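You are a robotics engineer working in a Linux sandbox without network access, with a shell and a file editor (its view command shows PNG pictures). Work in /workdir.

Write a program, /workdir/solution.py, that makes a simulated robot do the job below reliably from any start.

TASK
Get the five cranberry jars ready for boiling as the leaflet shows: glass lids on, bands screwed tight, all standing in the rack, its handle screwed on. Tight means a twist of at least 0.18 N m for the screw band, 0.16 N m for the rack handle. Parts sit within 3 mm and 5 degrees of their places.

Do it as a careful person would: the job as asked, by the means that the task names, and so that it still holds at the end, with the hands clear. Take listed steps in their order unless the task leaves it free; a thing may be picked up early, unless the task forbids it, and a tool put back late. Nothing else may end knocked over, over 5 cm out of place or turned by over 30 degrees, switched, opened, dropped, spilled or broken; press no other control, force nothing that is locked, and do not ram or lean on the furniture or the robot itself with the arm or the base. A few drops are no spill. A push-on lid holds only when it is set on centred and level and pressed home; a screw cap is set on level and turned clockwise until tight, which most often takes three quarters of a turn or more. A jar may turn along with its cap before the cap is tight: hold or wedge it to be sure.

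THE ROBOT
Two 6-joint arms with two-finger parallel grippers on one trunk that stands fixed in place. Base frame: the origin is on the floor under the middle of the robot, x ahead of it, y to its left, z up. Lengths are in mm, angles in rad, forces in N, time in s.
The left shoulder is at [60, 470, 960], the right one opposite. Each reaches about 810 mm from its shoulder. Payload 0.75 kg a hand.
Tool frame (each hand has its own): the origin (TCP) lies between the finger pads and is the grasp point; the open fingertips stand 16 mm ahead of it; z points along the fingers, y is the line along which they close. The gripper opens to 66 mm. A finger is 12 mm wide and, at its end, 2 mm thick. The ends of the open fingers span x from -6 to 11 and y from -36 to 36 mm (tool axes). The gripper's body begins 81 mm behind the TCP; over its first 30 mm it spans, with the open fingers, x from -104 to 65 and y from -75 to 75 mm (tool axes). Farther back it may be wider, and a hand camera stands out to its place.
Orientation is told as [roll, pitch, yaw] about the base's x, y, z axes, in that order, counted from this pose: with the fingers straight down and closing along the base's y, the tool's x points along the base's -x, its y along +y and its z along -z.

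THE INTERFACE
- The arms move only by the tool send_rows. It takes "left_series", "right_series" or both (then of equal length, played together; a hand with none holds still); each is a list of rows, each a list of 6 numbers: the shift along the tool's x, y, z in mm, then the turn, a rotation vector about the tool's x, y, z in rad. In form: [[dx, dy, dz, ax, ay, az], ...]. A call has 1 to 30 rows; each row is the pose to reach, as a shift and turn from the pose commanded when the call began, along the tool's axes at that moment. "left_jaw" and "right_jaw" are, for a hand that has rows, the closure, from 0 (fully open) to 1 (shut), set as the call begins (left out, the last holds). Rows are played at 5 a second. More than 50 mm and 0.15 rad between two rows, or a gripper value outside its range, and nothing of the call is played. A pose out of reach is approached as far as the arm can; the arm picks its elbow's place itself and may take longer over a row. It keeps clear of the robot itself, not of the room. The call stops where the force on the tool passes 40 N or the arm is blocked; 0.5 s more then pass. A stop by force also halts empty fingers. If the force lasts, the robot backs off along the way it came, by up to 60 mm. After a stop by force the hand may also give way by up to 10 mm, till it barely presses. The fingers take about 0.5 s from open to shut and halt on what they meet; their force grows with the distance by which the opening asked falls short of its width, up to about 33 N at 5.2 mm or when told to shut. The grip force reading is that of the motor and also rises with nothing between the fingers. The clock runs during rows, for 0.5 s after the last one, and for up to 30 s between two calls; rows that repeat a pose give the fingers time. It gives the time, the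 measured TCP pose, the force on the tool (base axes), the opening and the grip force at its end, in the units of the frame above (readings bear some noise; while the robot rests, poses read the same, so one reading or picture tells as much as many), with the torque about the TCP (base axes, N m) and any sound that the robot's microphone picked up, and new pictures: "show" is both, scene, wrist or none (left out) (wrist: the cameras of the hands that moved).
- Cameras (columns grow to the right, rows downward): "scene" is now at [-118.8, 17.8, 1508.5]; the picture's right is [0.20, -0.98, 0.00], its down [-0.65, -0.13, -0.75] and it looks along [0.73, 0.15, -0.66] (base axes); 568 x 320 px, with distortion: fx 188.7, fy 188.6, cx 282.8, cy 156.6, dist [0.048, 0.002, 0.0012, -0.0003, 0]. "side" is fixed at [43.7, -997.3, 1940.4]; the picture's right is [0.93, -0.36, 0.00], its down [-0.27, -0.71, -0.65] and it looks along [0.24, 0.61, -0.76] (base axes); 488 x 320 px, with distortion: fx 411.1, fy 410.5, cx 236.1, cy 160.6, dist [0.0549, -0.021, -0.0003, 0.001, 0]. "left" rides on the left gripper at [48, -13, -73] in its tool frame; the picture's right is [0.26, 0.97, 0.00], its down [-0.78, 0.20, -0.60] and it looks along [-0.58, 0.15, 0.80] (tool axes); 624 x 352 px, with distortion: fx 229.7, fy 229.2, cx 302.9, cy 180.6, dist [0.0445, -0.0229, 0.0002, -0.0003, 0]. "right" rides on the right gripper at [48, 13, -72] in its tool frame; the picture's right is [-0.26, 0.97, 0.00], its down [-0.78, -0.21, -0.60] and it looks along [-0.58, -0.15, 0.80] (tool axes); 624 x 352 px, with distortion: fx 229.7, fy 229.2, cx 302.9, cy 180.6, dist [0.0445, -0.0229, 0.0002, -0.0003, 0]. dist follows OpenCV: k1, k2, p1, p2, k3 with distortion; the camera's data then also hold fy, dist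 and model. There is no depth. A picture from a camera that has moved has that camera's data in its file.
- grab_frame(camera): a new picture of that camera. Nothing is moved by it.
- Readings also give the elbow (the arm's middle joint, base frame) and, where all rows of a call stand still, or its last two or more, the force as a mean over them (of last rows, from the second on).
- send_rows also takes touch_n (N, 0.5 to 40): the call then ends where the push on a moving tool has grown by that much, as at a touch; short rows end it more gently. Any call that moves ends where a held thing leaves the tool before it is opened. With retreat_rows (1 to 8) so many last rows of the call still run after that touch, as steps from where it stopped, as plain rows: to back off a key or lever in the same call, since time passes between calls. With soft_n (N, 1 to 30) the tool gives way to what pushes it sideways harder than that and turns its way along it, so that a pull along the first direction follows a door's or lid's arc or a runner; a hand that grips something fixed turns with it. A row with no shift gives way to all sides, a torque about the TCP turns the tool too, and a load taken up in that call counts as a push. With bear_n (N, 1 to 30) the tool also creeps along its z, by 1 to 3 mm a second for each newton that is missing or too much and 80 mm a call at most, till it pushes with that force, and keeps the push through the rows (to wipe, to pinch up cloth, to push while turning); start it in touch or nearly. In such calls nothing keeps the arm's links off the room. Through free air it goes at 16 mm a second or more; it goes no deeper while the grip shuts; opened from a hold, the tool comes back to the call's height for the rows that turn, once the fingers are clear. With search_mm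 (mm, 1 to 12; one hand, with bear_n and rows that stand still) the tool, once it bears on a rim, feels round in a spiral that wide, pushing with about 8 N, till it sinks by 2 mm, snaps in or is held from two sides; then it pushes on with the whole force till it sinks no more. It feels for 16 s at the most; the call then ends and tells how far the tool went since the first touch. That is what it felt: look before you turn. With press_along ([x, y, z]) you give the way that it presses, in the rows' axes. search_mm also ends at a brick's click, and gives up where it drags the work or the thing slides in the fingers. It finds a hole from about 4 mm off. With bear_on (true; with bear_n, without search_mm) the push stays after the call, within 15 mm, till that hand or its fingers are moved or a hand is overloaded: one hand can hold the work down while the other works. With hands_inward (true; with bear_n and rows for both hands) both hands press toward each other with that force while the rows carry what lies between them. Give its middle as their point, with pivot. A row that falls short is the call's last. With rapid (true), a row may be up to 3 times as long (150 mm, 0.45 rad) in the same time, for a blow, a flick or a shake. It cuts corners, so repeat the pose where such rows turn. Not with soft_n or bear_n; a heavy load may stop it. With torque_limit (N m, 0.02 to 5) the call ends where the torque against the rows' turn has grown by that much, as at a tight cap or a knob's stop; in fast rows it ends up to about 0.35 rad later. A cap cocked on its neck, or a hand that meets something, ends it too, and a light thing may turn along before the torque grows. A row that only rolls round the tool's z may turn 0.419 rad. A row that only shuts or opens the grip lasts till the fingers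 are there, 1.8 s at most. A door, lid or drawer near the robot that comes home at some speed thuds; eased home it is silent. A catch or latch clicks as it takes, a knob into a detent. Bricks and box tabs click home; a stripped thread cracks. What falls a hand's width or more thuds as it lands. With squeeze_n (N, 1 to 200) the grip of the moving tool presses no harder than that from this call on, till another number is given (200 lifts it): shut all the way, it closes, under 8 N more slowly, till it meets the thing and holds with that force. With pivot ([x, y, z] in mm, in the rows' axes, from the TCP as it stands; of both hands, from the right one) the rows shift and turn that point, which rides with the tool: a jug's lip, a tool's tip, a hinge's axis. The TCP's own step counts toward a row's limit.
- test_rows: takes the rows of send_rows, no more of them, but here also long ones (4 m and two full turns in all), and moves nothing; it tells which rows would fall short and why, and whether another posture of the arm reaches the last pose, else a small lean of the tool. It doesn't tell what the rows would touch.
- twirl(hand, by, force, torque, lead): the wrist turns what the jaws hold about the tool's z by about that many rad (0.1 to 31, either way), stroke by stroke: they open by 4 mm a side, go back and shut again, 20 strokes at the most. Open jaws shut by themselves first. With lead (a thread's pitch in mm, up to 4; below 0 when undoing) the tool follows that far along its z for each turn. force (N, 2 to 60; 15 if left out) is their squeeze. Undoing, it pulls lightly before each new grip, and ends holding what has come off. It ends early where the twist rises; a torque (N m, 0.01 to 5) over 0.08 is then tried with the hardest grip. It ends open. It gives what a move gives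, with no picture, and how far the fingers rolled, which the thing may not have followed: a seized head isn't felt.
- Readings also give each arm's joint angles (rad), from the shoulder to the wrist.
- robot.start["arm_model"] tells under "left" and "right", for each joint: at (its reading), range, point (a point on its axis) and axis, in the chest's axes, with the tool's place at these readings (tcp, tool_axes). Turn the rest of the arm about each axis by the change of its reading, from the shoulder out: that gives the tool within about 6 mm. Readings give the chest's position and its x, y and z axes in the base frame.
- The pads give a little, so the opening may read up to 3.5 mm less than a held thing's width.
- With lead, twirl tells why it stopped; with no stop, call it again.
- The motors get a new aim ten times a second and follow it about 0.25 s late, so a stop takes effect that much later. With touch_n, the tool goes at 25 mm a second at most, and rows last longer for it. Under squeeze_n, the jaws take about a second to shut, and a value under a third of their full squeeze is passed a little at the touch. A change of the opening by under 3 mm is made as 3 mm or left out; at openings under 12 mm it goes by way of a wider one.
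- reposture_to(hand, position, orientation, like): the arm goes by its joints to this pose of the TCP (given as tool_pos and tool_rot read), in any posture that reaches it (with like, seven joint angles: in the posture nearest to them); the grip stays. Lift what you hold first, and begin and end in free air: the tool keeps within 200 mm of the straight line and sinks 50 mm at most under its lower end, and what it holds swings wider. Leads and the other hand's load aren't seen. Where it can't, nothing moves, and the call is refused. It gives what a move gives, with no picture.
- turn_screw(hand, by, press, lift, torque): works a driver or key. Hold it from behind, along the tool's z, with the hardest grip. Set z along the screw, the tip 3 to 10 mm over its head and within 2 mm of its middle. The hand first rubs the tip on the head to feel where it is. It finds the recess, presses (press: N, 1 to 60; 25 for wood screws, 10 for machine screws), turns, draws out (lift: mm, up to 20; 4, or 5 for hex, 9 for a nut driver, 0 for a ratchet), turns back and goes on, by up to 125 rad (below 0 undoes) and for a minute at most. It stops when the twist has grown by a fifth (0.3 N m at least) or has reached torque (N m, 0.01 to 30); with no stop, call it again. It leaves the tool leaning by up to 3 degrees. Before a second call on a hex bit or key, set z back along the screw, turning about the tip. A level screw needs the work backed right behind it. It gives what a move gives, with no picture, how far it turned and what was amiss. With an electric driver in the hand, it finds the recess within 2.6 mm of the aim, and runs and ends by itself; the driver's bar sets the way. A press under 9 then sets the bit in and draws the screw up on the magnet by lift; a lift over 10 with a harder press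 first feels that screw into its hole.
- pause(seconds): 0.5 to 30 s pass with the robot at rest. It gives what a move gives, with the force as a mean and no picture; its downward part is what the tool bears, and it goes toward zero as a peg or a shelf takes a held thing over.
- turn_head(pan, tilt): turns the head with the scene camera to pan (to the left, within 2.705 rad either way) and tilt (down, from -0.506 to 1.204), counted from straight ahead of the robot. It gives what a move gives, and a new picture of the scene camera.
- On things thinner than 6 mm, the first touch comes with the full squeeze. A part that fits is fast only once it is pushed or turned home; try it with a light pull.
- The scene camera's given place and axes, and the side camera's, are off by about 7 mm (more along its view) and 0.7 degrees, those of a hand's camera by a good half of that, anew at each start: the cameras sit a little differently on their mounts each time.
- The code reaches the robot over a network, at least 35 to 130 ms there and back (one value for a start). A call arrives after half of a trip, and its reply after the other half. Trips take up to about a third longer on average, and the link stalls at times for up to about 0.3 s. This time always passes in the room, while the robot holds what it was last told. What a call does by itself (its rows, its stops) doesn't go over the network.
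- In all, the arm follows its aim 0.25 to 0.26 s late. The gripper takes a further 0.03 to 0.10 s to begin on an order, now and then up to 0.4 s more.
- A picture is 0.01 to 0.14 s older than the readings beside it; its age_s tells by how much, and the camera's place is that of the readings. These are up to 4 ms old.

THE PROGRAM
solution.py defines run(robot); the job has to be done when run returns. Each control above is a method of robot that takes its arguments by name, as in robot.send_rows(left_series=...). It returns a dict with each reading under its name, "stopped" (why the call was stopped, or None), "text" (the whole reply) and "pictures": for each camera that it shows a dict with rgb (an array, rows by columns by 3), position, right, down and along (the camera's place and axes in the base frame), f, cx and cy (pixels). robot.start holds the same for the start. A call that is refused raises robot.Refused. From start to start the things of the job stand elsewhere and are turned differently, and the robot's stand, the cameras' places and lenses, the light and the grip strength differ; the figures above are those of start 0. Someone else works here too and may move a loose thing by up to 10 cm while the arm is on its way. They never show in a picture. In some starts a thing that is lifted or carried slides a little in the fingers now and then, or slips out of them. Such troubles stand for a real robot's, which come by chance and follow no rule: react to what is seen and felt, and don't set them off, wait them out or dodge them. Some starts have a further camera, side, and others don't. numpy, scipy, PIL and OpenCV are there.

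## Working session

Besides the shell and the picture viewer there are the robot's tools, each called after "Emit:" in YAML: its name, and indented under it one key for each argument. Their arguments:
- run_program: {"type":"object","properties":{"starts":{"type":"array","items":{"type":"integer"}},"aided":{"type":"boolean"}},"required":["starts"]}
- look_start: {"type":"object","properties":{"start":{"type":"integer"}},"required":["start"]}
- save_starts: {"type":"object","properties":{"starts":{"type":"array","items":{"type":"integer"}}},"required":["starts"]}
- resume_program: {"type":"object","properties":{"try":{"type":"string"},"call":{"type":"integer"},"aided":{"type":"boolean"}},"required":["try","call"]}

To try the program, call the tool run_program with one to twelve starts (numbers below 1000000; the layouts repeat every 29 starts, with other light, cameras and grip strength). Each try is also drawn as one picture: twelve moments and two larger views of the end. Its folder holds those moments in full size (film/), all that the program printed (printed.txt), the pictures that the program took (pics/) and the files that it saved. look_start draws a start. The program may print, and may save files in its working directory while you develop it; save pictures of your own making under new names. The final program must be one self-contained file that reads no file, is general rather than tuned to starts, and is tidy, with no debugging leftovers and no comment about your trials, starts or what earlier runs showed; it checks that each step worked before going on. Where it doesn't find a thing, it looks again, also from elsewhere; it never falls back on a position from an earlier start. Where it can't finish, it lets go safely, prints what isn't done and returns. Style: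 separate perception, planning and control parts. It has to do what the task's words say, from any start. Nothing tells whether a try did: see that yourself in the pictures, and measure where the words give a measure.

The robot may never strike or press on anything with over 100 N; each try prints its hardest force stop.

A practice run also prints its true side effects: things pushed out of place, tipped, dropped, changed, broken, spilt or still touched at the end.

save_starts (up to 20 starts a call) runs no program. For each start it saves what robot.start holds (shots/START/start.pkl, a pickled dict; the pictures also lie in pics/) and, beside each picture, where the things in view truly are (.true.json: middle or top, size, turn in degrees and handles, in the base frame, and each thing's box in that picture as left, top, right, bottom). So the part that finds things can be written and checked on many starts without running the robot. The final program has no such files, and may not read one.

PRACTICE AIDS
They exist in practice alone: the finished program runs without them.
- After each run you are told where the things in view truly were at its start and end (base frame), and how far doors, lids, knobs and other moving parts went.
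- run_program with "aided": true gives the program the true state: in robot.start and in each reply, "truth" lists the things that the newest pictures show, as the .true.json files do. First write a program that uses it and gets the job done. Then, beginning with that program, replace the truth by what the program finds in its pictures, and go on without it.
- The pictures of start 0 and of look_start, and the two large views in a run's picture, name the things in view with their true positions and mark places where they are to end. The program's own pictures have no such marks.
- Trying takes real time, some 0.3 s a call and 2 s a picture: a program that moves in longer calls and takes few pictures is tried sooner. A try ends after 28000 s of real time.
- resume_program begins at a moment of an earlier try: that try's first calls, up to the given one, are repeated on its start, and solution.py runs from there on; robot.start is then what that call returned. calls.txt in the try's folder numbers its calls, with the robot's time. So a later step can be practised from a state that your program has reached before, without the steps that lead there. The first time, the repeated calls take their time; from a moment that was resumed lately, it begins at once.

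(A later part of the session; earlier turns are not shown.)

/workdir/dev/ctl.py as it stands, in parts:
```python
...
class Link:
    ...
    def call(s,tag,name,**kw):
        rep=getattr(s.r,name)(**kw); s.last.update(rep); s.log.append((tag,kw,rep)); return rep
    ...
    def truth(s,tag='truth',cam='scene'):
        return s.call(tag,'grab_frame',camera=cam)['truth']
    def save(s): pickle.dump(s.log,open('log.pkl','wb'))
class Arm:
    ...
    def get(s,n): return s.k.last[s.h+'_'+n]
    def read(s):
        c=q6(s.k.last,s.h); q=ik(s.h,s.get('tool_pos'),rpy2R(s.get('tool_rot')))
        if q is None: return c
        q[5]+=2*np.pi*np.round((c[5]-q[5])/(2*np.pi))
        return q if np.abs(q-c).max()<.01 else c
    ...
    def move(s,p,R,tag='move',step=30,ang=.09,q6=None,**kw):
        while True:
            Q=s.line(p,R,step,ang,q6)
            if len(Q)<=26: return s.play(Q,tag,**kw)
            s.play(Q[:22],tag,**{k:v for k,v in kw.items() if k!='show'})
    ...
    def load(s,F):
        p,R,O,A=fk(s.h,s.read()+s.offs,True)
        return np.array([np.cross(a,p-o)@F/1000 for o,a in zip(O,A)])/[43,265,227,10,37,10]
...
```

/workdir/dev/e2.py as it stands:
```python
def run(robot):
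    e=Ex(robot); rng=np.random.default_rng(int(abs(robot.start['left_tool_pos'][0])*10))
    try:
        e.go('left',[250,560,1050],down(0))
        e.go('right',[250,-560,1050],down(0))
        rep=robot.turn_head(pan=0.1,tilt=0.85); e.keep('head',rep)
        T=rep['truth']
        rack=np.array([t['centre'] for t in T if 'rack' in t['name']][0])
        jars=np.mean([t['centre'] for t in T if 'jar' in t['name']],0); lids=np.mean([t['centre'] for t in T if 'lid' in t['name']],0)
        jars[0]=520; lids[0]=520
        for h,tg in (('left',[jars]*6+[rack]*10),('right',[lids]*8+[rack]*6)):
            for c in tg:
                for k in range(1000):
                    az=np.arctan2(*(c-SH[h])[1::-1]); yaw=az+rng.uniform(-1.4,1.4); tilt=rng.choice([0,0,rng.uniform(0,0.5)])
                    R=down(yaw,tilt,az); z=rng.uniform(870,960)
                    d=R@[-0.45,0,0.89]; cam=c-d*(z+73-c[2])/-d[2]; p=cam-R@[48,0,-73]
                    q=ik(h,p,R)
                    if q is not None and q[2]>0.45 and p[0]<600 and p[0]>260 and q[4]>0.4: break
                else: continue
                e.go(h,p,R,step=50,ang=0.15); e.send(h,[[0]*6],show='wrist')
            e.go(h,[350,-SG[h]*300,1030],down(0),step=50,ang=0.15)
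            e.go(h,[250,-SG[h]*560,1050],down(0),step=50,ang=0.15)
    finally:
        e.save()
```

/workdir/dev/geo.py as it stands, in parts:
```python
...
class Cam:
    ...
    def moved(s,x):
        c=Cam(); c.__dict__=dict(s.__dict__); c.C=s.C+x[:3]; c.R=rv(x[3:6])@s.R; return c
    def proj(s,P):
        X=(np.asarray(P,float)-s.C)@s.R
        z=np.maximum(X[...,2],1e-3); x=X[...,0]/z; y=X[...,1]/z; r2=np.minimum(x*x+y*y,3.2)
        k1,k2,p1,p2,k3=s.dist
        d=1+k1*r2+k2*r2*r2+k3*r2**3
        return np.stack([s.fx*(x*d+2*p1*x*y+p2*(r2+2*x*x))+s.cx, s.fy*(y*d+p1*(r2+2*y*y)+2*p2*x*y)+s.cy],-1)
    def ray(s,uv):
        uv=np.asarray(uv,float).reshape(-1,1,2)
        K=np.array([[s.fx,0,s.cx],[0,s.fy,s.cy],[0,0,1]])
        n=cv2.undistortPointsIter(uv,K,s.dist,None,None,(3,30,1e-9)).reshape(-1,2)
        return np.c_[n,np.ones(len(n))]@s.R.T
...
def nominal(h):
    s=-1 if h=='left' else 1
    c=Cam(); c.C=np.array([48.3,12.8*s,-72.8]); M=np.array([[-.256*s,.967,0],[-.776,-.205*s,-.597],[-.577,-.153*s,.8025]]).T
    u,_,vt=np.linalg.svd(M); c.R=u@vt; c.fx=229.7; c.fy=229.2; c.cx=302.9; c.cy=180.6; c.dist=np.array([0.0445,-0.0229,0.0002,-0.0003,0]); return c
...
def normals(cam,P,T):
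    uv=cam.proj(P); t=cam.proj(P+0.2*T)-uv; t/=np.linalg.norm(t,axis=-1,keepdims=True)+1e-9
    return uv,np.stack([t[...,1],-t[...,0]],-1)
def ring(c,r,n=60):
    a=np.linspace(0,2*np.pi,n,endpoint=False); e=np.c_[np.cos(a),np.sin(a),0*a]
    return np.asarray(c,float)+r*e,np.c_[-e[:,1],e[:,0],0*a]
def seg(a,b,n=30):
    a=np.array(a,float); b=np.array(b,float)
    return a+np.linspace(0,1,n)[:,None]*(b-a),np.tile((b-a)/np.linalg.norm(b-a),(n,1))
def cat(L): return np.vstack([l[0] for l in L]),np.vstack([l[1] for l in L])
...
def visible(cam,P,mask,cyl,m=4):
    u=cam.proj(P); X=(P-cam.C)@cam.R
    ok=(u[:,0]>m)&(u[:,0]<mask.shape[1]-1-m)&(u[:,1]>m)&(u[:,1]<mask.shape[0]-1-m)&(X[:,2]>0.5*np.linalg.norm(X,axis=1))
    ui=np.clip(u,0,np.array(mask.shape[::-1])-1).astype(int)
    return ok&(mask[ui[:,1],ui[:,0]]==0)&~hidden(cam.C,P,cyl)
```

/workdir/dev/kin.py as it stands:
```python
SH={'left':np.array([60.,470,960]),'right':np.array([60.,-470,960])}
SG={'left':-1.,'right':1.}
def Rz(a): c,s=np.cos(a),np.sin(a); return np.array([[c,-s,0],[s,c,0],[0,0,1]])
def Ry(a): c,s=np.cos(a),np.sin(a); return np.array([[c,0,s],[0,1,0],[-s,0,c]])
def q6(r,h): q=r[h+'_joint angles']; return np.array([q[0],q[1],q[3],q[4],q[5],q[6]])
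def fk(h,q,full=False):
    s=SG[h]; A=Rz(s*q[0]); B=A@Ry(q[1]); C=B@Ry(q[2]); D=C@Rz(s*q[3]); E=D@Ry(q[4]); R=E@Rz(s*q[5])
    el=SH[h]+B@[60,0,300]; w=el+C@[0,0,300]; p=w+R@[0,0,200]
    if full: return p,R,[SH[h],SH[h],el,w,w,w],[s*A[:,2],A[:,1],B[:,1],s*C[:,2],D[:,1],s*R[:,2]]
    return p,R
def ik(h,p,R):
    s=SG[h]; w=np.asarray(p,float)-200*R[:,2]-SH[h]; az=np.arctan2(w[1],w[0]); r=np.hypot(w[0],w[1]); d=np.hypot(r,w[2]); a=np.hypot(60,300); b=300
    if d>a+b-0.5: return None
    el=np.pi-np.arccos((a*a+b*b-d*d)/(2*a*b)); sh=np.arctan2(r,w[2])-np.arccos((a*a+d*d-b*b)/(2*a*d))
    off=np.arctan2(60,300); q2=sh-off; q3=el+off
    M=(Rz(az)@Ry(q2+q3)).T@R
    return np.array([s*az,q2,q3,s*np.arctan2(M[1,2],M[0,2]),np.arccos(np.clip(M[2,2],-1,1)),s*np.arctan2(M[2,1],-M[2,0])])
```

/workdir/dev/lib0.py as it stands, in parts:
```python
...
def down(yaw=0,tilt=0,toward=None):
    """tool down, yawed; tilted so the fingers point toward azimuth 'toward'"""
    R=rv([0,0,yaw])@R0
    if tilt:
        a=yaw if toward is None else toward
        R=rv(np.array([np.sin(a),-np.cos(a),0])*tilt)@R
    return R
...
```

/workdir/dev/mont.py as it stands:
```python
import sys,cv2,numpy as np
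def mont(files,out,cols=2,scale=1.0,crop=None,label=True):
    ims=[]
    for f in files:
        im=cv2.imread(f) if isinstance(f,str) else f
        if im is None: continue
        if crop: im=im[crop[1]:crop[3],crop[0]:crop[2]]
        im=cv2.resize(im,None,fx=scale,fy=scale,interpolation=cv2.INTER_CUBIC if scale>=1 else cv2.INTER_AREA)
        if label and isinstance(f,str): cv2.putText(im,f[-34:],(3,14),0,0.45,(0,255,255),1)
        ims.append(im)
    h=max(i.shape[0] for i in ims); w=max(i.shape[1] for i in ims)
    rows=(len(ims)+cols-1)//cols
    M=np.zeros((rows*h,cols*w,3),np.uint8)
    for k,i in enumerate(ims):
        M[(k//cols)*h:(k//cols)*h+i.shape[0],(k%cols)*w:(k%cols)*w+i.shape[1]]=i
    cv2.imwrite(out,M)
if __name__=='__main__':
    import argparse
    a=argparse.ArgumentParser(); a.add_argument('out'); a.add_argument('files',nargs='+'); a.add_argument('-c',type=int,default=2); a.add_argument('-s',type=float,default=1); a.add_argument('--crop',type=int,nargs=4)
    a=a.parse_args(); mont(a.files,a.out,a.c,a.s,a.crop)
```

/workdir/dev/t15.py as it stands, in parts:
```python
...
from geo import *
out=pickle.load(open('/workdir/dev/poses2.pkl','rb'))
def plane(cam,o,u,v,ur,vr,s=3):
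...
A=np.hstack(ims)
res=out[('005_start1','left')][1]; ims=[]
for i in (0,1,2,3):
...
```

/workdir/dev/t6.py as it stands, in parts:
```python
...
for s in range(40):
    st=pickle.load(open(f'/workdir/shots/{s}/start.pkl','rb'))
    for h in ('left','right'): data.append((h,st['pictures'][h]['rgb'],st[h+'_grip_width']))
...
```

View /workdir/view/a.png

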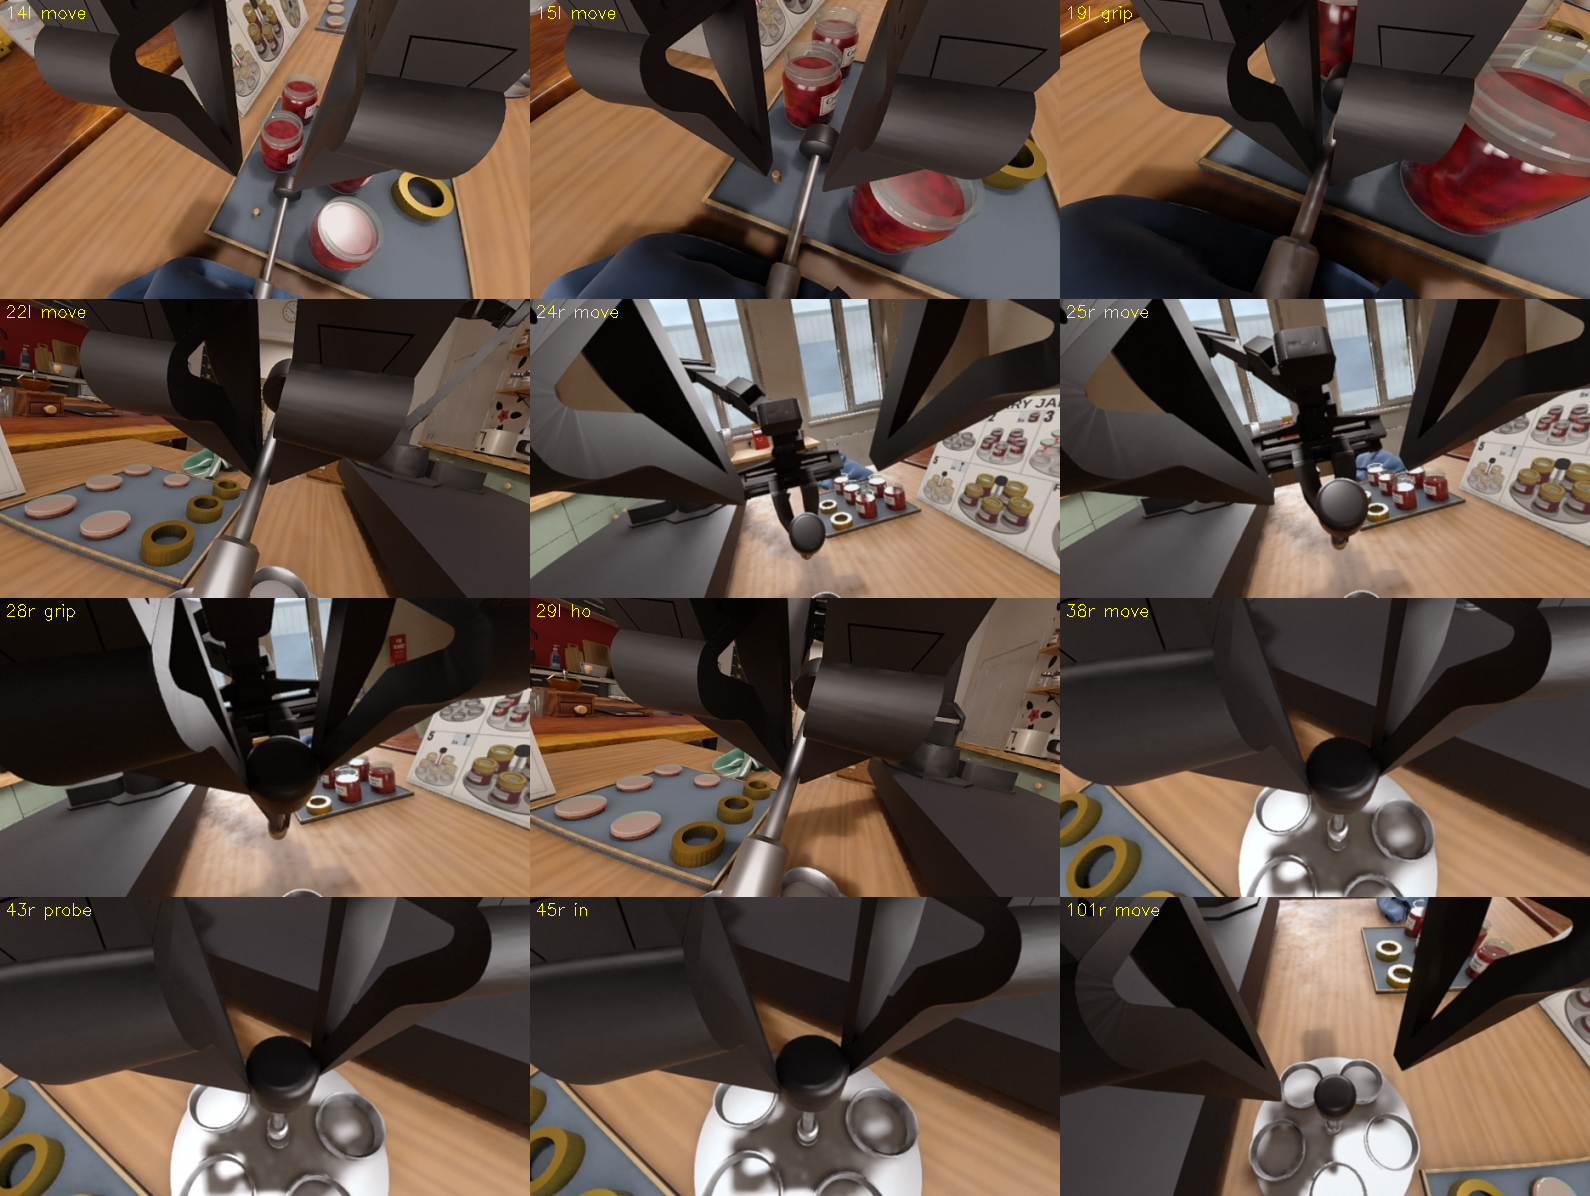

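```bash
cd /workdir && cat > dev/obs.py <<'E'
import sys,glob,json; sys.path.insert(0,'/workdir/dev')
exec(open('/workdir/dev/lib0.py').read()); exec(open('/workdir/dev/kin.py').read())
from geo import nominal,ring,cat,normals,visible,Cam
rng=np.random.default_rng(0)
def mask(h):
    m=np.zeros((352,624),np.uint8); P=np.array([[312,200],[150,130],[140,0],[530,0],[520,170],[420,190]])
    if h=='right': P[:,0]=624-P[:,0]
    cv2.fillPoly(m,[P],1); return m[::-1,::-1]
def layout(s):
    T={}
    for f in glob.glob(f'/workdir/shots/{s}/**/*.true.json',recursive=True):
        d=json.load(open(f)); d=d if isinstance(d,list) else d.get('things',d)
        for t in d: T[t['name'],tuple(t['centre'])]=t
    return list(T.values())
def cam(h,q,x=np.zeros(6)):
    p,R=fk(h,q); c=nominal(h); c.C=p+R@c.C; c.R=R@c.R; return c.moved(x)
def info(h,q,L):
    n=len(L); H=np.zeros((6+2*n+6,)*2); c=cam(h,q); M=mask(h); seen=np.zeros(n)
    for i,t in enumerate(L):
        x,y,_=t['centre']; z=t['foot_top_z'][0]; k=t['name'].split()[-1]
        P,T={'lid':lambda:ring([x,y,z+12],24.7,30),'band':lambda:cat([ring([x,y,z+19.5],28.3,20),ring([x,y,z+19.5],18.5,10)]),'jar':lambda:ring([x,y,z+68],24.4,12),'rack':lambda:ring([x,y,z+3.5],104,60)}[k]()
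        v=visible(c,P,M,[]); seen[i]=v.mean()
        if v.mean()<.5: continue
        P=P[v]; u,nn=normals(c,P,T[v]); J=np.zeros((len(P),len(H))); d=lambda w:((w-u)*nn).sum(1)
        for j in range(6): J[:,j]=d(cam(h,q+np.eye(6)[j]*1e-4).proj(P))/1e-4; J[:,-6+j]=d(cam(h,q,np.eye(6)[j]*1e-4).proj(P))/1e-4
        for j in range(2): J[:,6+2*i+j]=d(c.proj(P+np.eye(3)[j]*.01))/.01
        H+=J.T@J/1.5**2
    B=H[-6:,-6:]+np.diag(1/np.array([.5,.5,.5,.002,.002,.002])**2)
    return H[:-6,:-6]-H[:-6,-6:]@np.linalg.solve(B,H[-6:,:-6]),seen
def cost(h,H,show=False):
    C=np.linalg.inv(H+np.diag(np.r_[1/np.array([.015,.01,.012,.035,.02,.04])**2,np.ones(len(H)-6)*1e-4]))[:6,:6]; o=[]
    for p,t in (([300,0,840],0),([600,-SG[h]*250,800],.2),([450,-SG[h]*300,780],0)):
        az=np.arctan2(*(p-SH[h])[1::-1]); q=ik(h,p,down(az,t)); a,R,O,A=fk(h,q,True); A=np.array(A).T; J=np.cross(A.T,a-np.array(O)).T
        o.append(np.sqrt(np.diag(np.vstack([J,A*200])@C@np.vstack([J,A*200]).T)))
    o=np.array(o)
    if show: print(o.round(2))
    return (o[:,2:5]**2).sum()+.05*(o[:,[0,1,5]]**2).sum()
for h in ('left','right'):
    Ls=[layout(s) for s in (1,2,22)]; C=[]
    while len(C)<220:
        p=np.array([rng.uniform(250,580),-SG[h]*rng.uniform(0,520),rng.choice([920,960,1020,1100])]).round(-1); yaw=round(rng.uniform(-3,3),1); tilt=rng.choice([0,0,.25,.5]); az=np.arctan2(*(p-SH[h])[1::-1])
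        q=ik(h,p,down(az+yaw,tilt,az))
        if q is None or q[2]<.55 or q[2]>2.2 or q[4]<.5 or q[4]>1.9 or abs(q[5])>2.9: continue
        C.append((p,yaw,tilt,q,[info(h,q,L) for L in Ls]))
    ch=[]; tot=lambda ch:sum(cost(h,sum(C[i][4][l][0] for i in ch)) for l in range(3))
    for n in range(5):
        ch.append(min(range(len(C)),key=lambda i:tot(ch+[i])))
        for r in range(len(ch)): ch[r]=min(range(len(C)),key=lambda i:tot(ch[:r]+ch[r+1:]+[i]))
        if n>=2:
            print(h,n+1,round(tot(ch)/3,2)); cost(h,sum(C[i][4][0][0] for i in ch),True)
            for i in ch: print('  ',C[i][:3],C[i][3].round(2),[int((s>.5).sum()) for _,s in C[i][4]])
E
time python3 dev/obs.py
```

```text
left 3 11.04
[[6.55 3.47 0.61 0.42 0.41 2.84]
 [3.17 7.51 0.62 0.3  0.47 2.84]
 [2.73 5.46 0.49 0.29 0.45 2.84]]
   (array([470., 170., 920.]), -0.2, np.float64(0.25)) [ 0.63  0.41  1.49  0.    0.99 -0.2 ] [6, 7, 8]
   (array([540., 390., 960.]), -2.5, np.float64(0.0)) [ 0.17  0.47  1.24 -0.    1.44 -2.5 ] [12, 12, 11]
   (array([300.,  50., 960.]), 1.0, np.float64(0.5)) [ 1.05  0.17  1.78 -0.    0.69  1.  ] [7, 9, 11]
left 4 10.39
[[6.54 3.4  0.54 0.32 0.34 2.82]
 [3.12 7.51 0.56 0.26 0.34 2.82]
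 [2.54 5.44 0.44 0.26 0.33 2.82]]
   (array([420., 210., 920.]), -0.2, np.float64(0.5)) [ 0.63  0.11  2.01 -0.    0.52 -0.2 ] [8, 9, 9]
   (array([540., 390., 960.]), -2.5, np.float64(0.0)) [ 0.17  0.47  1.24 -0.    1.44 -2.5 ] [12, 12, 11]
   (array([300.,  50., 960.]), 1.0, np.float64(0.5)) [ 1.05  0.17  1.78 -0.    0.69  1.  ] [7, 9, 11]
   (array([ 530.,  140., 1020.]), 0.4, np.float64(0.25)) [ 0.61  0.65  0.75 -0.    1.49  0.4 ] [9, 7, 8]
left 5 10.03
[[6.54 3.4  0.47 0.31 0.29 2.82]
 [3.11 7.51 0.5  0.23 0.32 2.81]
 [2.53 5.44 0.39 0.22 0.32 2.81]]
   (array([420., 210., 920.]), -0.2, np.float64(0.5)) [ 0.63  0.11  2.01 -0.    0.52 -0.2 ] [8, 9, 9]
   (array([540., 390., 960.]), -2.5, np.float64(0.0)) [ 0.17  0.47  1.24 -0.    1.44 -2.5 ] [12, 12, 11]
   (array([300.,  50., 960.]), 1.0, np.float64(0.5)) [ 1.05  0.17  1.78 -0.    0.69  1.  ] [7, 9, 11]
   (array([ 530.,  140., 1020.]), 0.4, np.float64(0.25)) [ 0.61  0.65  0.75 -0.    1.49  0.4 ] [9, 7, 8]
   (array([530., 280., 920.]), -0.5, np.float64(0.0)) [ 0.38  0.57  1.2  -0.    1.37 -0.5 ] [6, 9, 7]
right 3 10.66
[[6.41 3.39 0.64 0.37 0.38 2.77]
 [3.12 7.36 0.64 0.28 0.41 2.77]
 [2.72 5.35 0.51 0.27 0.4  2.76]]
   (array([ 470., -120.,  920.]), -0.2, np.float64(0.25)) [ 0.71  0.51  1.32 -0.    1.06  0.2 ] [10, 10, 10]
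   (array([ 540., -420.,  960.]), 2.5, np.float64(0.0)) [ 0.1   0.45  1.26  0.    1.43 -2.5 ] [11, 11, 11]
   (array([ 250.,  -70., 1100.]), -1.0, np.float64(0.5)) [ 1.13 -0.04  1.57 -0.    1.11  1.  ] [13, 13, 13]
right 4 10.1
[[6.41 3.34 0.54 0.33 0.37 2.77]
 [3.07 7.35 0.56 0.27 0.37 2.76]
 [2.56 5.33 0.44 0.25 0.37 2.76]]
   (array([ 470., -120.,  920.]), -0.2, np.float64(0.25)) [ 0.71  0.51  1.32 -0.    1.06  0.2 ] [10, 10, 10]
   (array([ 540., -420.,  960.]), 2.5, np.float64(0.0)) [ 0.1   0.45  1.26  0.    1.43 -2.5 ] [11, 11, 11]
   (array([ 250.,  -70., 1100.]), -1.0, np.float64(0.5)) [ 1.13 -0.04  1.57 -0.    1.11  1.  ] [13, 13, 13]
   (array([460., -60., 920.]), 2.5, np.float64(0.0)) [ 0.8   0.91  0.58  0.    1.65 -2.5 ] [3, 5, 5]
right 5 9.68
[[6.4  3.31 0.45 0.3  0.29 2.75]
 [3.04 7.35 0.47 0.22 0.33 2.75]
 [2.45 5.32 0.37 0.21 0.32 2.75]]
   (array([ 470., -120.,  920.]), -0.2, np.float64(0.25)) [ 0.71  0.51  1.32 -0.    1.06  0.2 ] [10, 10, 10]
   (array([ 570., -390., 1020.]), 2.6, np.float64(0.0)) [ 0.16  0.61  0.81  0.    1.73 -2.6 ] [12, 13, 13]
   (array([360., -30., 960.]), -0.5, np.float64(0.5)) [0.97 0.32 1.56 0.   0.76 0.5 ] [13, 10, 7]
   (array([460., -60., 920.]), 2.5, np.float64(0.0)) [ 0.8   0.91  0.58  0.    1.65 -2.5 ] [3, 5, 5]
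   (array([ 350., -480.,  920.]), 2.4, np.float64(0.0)) [-0.03 -0.11  2.18  0.    1.07 -2.4 ] [7, 8, 9]
real	0m17.162s
user	0m17.265s
sys	0m0.048s
```

```bash
cd /workdir && python3 - <<'E'
import pickle,numpy as np,sys,cv2
sys.path.insert(0,'dev')
from geo import *
P=[]
for s in range(40):
    d=pickle.load(open(f'shots/{s}/start.pkl','rb')); P.append(d['left_tool_pos']+d['left_tool_rot']+d['right_tool_pos']+d['right_tool_rot'])
P=np.array(P); print(P.min(0),P.max(0))
out=pickle.load(open('dev/poses2.pkl','rb'))
ims=[]
for (run,h),(mount,res,_) in out.items():
    if run!='005_start1' or h!='left': continue
    for i,A in enumerate(res):
        c=A['cam']; print(i,c.C.round(),c.R[:,2].round(2))
        cs=[]
        for t in (0,.2,.4):
            for y in (-100,0,100,200,300): cs.append(seg([690,y,745],[690+250*np.sin(t),y,745+250*np.cos(t)],12)[0])
        im=c.rgb[::-1,::-1,::-1].copy(); cv2.putText(im,str(i),(5,20),0,.7,(0,255,255),2); ims.append(im)
from mont import mont
mont(ims,'view/a.png',4,.6)
E
```

```text
[ 259.9     80.2    952.4     -0.019    0.01    -0.005  272.4   -768.2    940.7     -0.021    0.008   -0.005] [ 475.9    729.9   1079.4      0.019    0.02     0.002  440.5    -52.    1074.7      0.016    0.026    0.007]
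0 [ 490.  475. 1009.] [ 0.22 -0.56 -0.8 ]
1 [ 505.  479. 1021.] [ 0.14 -0.6  -0.79]
2 [461. 450. 995.] [ 0.38 -0.46 -0.8 ]
3 [400. 445. 983.] [ 0.61 -0.4  -0.68]
4 [ 403.  365. 1017.] [ 0.58  0.06 -0.82]
5 [349. 332. 959.] [ 0.73  0.26 -0.63]
6 [ 460.  155. 1008.] [ 0.54 -0.18 -0.82]
7 [504. 178. 971.] [ 0.42 -0.39 -0.82]
8 [ 341.  240. 1023.] [ 0.73 -0.3  -0.62]
9 [ 420.  130. 1001.] [ 0.65 -0.   -0.76]
10 [309. 307. 997.] [ 0.75 -0.47 -0.46]
11 [ 514.  224. 1029.] [ 0.33 -0.49 -0.81]
12 [ 354.   84. 1005.] [ 0.66  0.23 -0.71]
13 [ 470.  167. 1009.] [ 0.51 -0.28 -0.82]
14 [481. 161. 982.] [ 0.51 -0.26 -0.82]
15 [438.  65. 982.] [ 0.53  0.29 -0.8 ]
```

View /workdir/view/a.png

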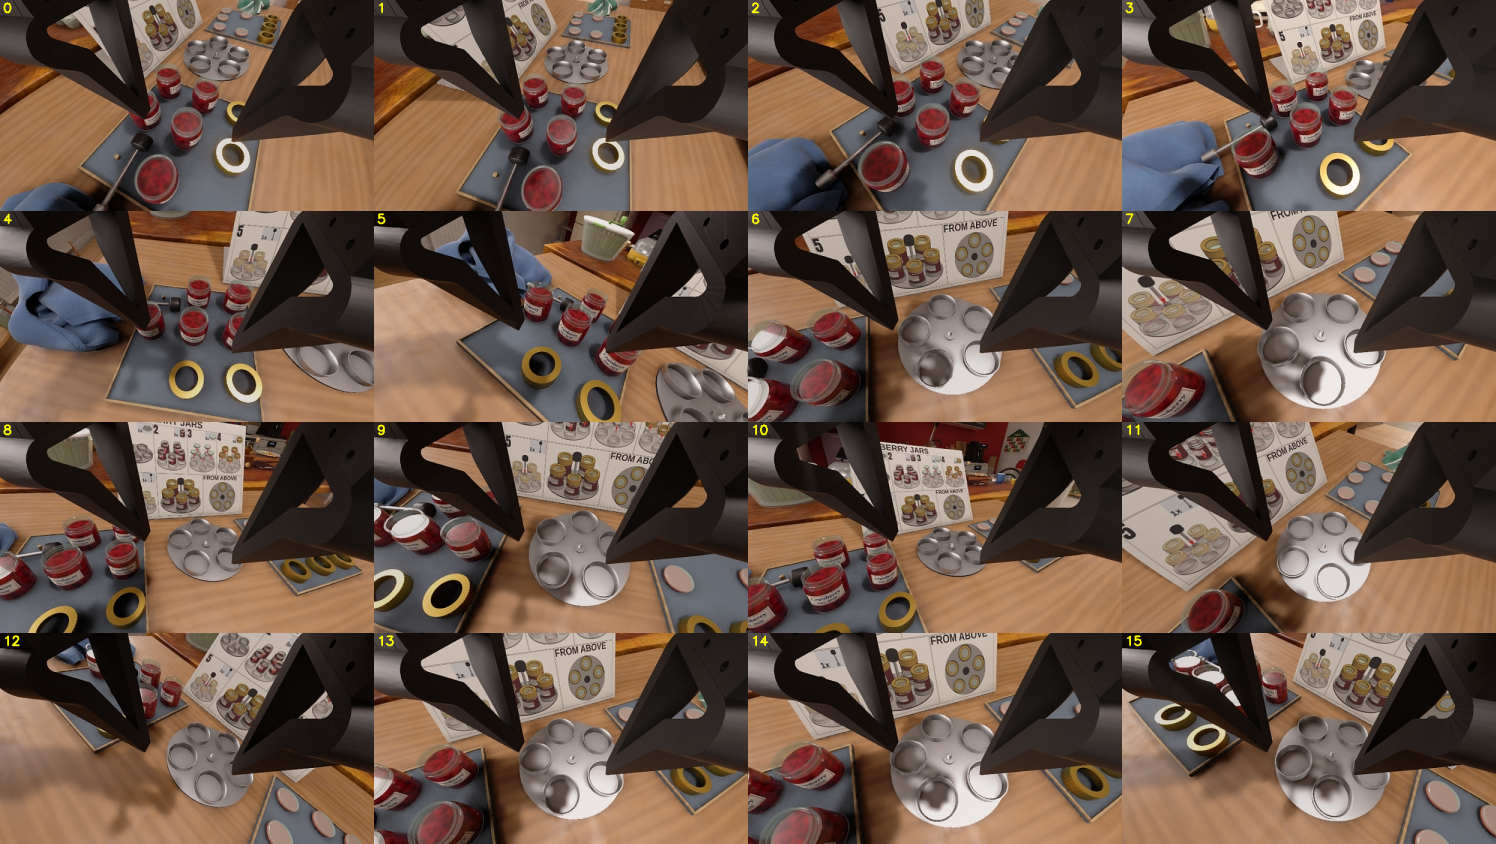

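```bash
cd /workdir && python3 - <<'E'
import pickle,numpy as np,sys,cv2,itertools
sys.path.insert(0,'dev')
from geo import *
out=pickle.load(open('dev/poses2.pkl','rb')); sift=cv2.SIFT_create()
for (run,h),(mount,res,_) in out.items():
    if h!='left' or len(res)<10: continue
    F=[(A['cam'],*sift.detectAndCompute(cv2.resize(cv2.cvtColor(A['cam'].rgb,cv2.COLOR_RGB2GRAY),None,fx=2,fy=2),None)) for A in res]; X=[]
    for (a,ka,da),(b,kb,db) in itertools.combinations(F,2):
        if np.linalg.norm(a.C-b.C)<60: continue
        for m,n in cv2.BFMatcher().knnMatch(da,db,k=2):
            if m.distance>.7*n.distance: continue
            u=a.ray(np.array(ka[m.queryIdx].pt)/2-.25)[0]; v=b.ray(np.array(kb[m.trainIdx].pt)/2-.25)[0]
            t=np.linalg.lstsq(np.c_[u,-v],b.C-a.C,rcond=None)[0]; p=a.C+u*t[0]; q=b.C+v*t[1]
            if np.linalg.norm(p-q)<1.5 and t.min()>100 and 680<p[0]<900 and 760<p[2]<1100: X.append(p)
    X=np.array(X); f=least_squares(lambda c:c[0]+c[1]*X[:,1]+c[2]*(X[:,2]-745)-X[:,0],[700,0,.3],loss='cauchy',f_scale=3); ok=abs(f.fun)<5
    print(run,len(X),ok.sum(),f.x.round(2),X[ok].min(0).round(),X[ok].max(0).round())
E
```

```text
005_start1 2858 2580 [700.08   0.01   0.57] [706. -90. 761.] [844. 318. 996.]
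005_start2 1739 1466 [691.05   0.     0.57] [ 698. -121.  760.] [828. 310. 982.]
005_start3 1478 1184 [706.94  -0.     0.58] [715. -73. 765.] [818. 315. 935.]
005_start22 1914 1639 [691.71   0.02   0.57] [ 696. -159.  762.] [829. 203. 995.]
```

```bash
cd /workdir
cat > dev/e8.py <<'E'
np.set_printoptions(suppress=True,precision=2)
def run(robot):
    k=Link(robot)
    try: job(k)
    finally: k.save()
def azim(h,p): return np.arctan2(*(np.array(p)-SH[h])[1::-1])
VIEWS=[((300,360,1080),.3,.4,1),((510,400,1010),0,-2.4,1),((460,170,960),.25,-.2,0),((320,70,1000),.4,1.,1),((330,330,980),0,0,0)]
def job(k):
    k.call('head','turn_head',pan=.1,tilt=.9)
    A={h:Arm(k,h,np.zeros(6)) for h in('left','right')}
    A['right'].move([250,-520,1060],down(0),step=45,ang=.13,jaw=1)
    for h in A:
        s=-SG[h]
        for (x,y,z),tilt,yaw,jaw in VIEWS:
            p=np.array([x,s*y,z]); a=azim(h,p)
            A[h].move(p,down(a+s*yaw,tilt,a),'view',step=45,ang=.13,jaw=jaw,hold=1,show='wrist')
        A[h].move([250,s*520,1060],down(0),step=45,ang=.13)
    k.truth()
E
cat dev/lib0.py dev/kin.py dev/ctl.py dev/e8.py > solution.py
```

```text
(no output)
```

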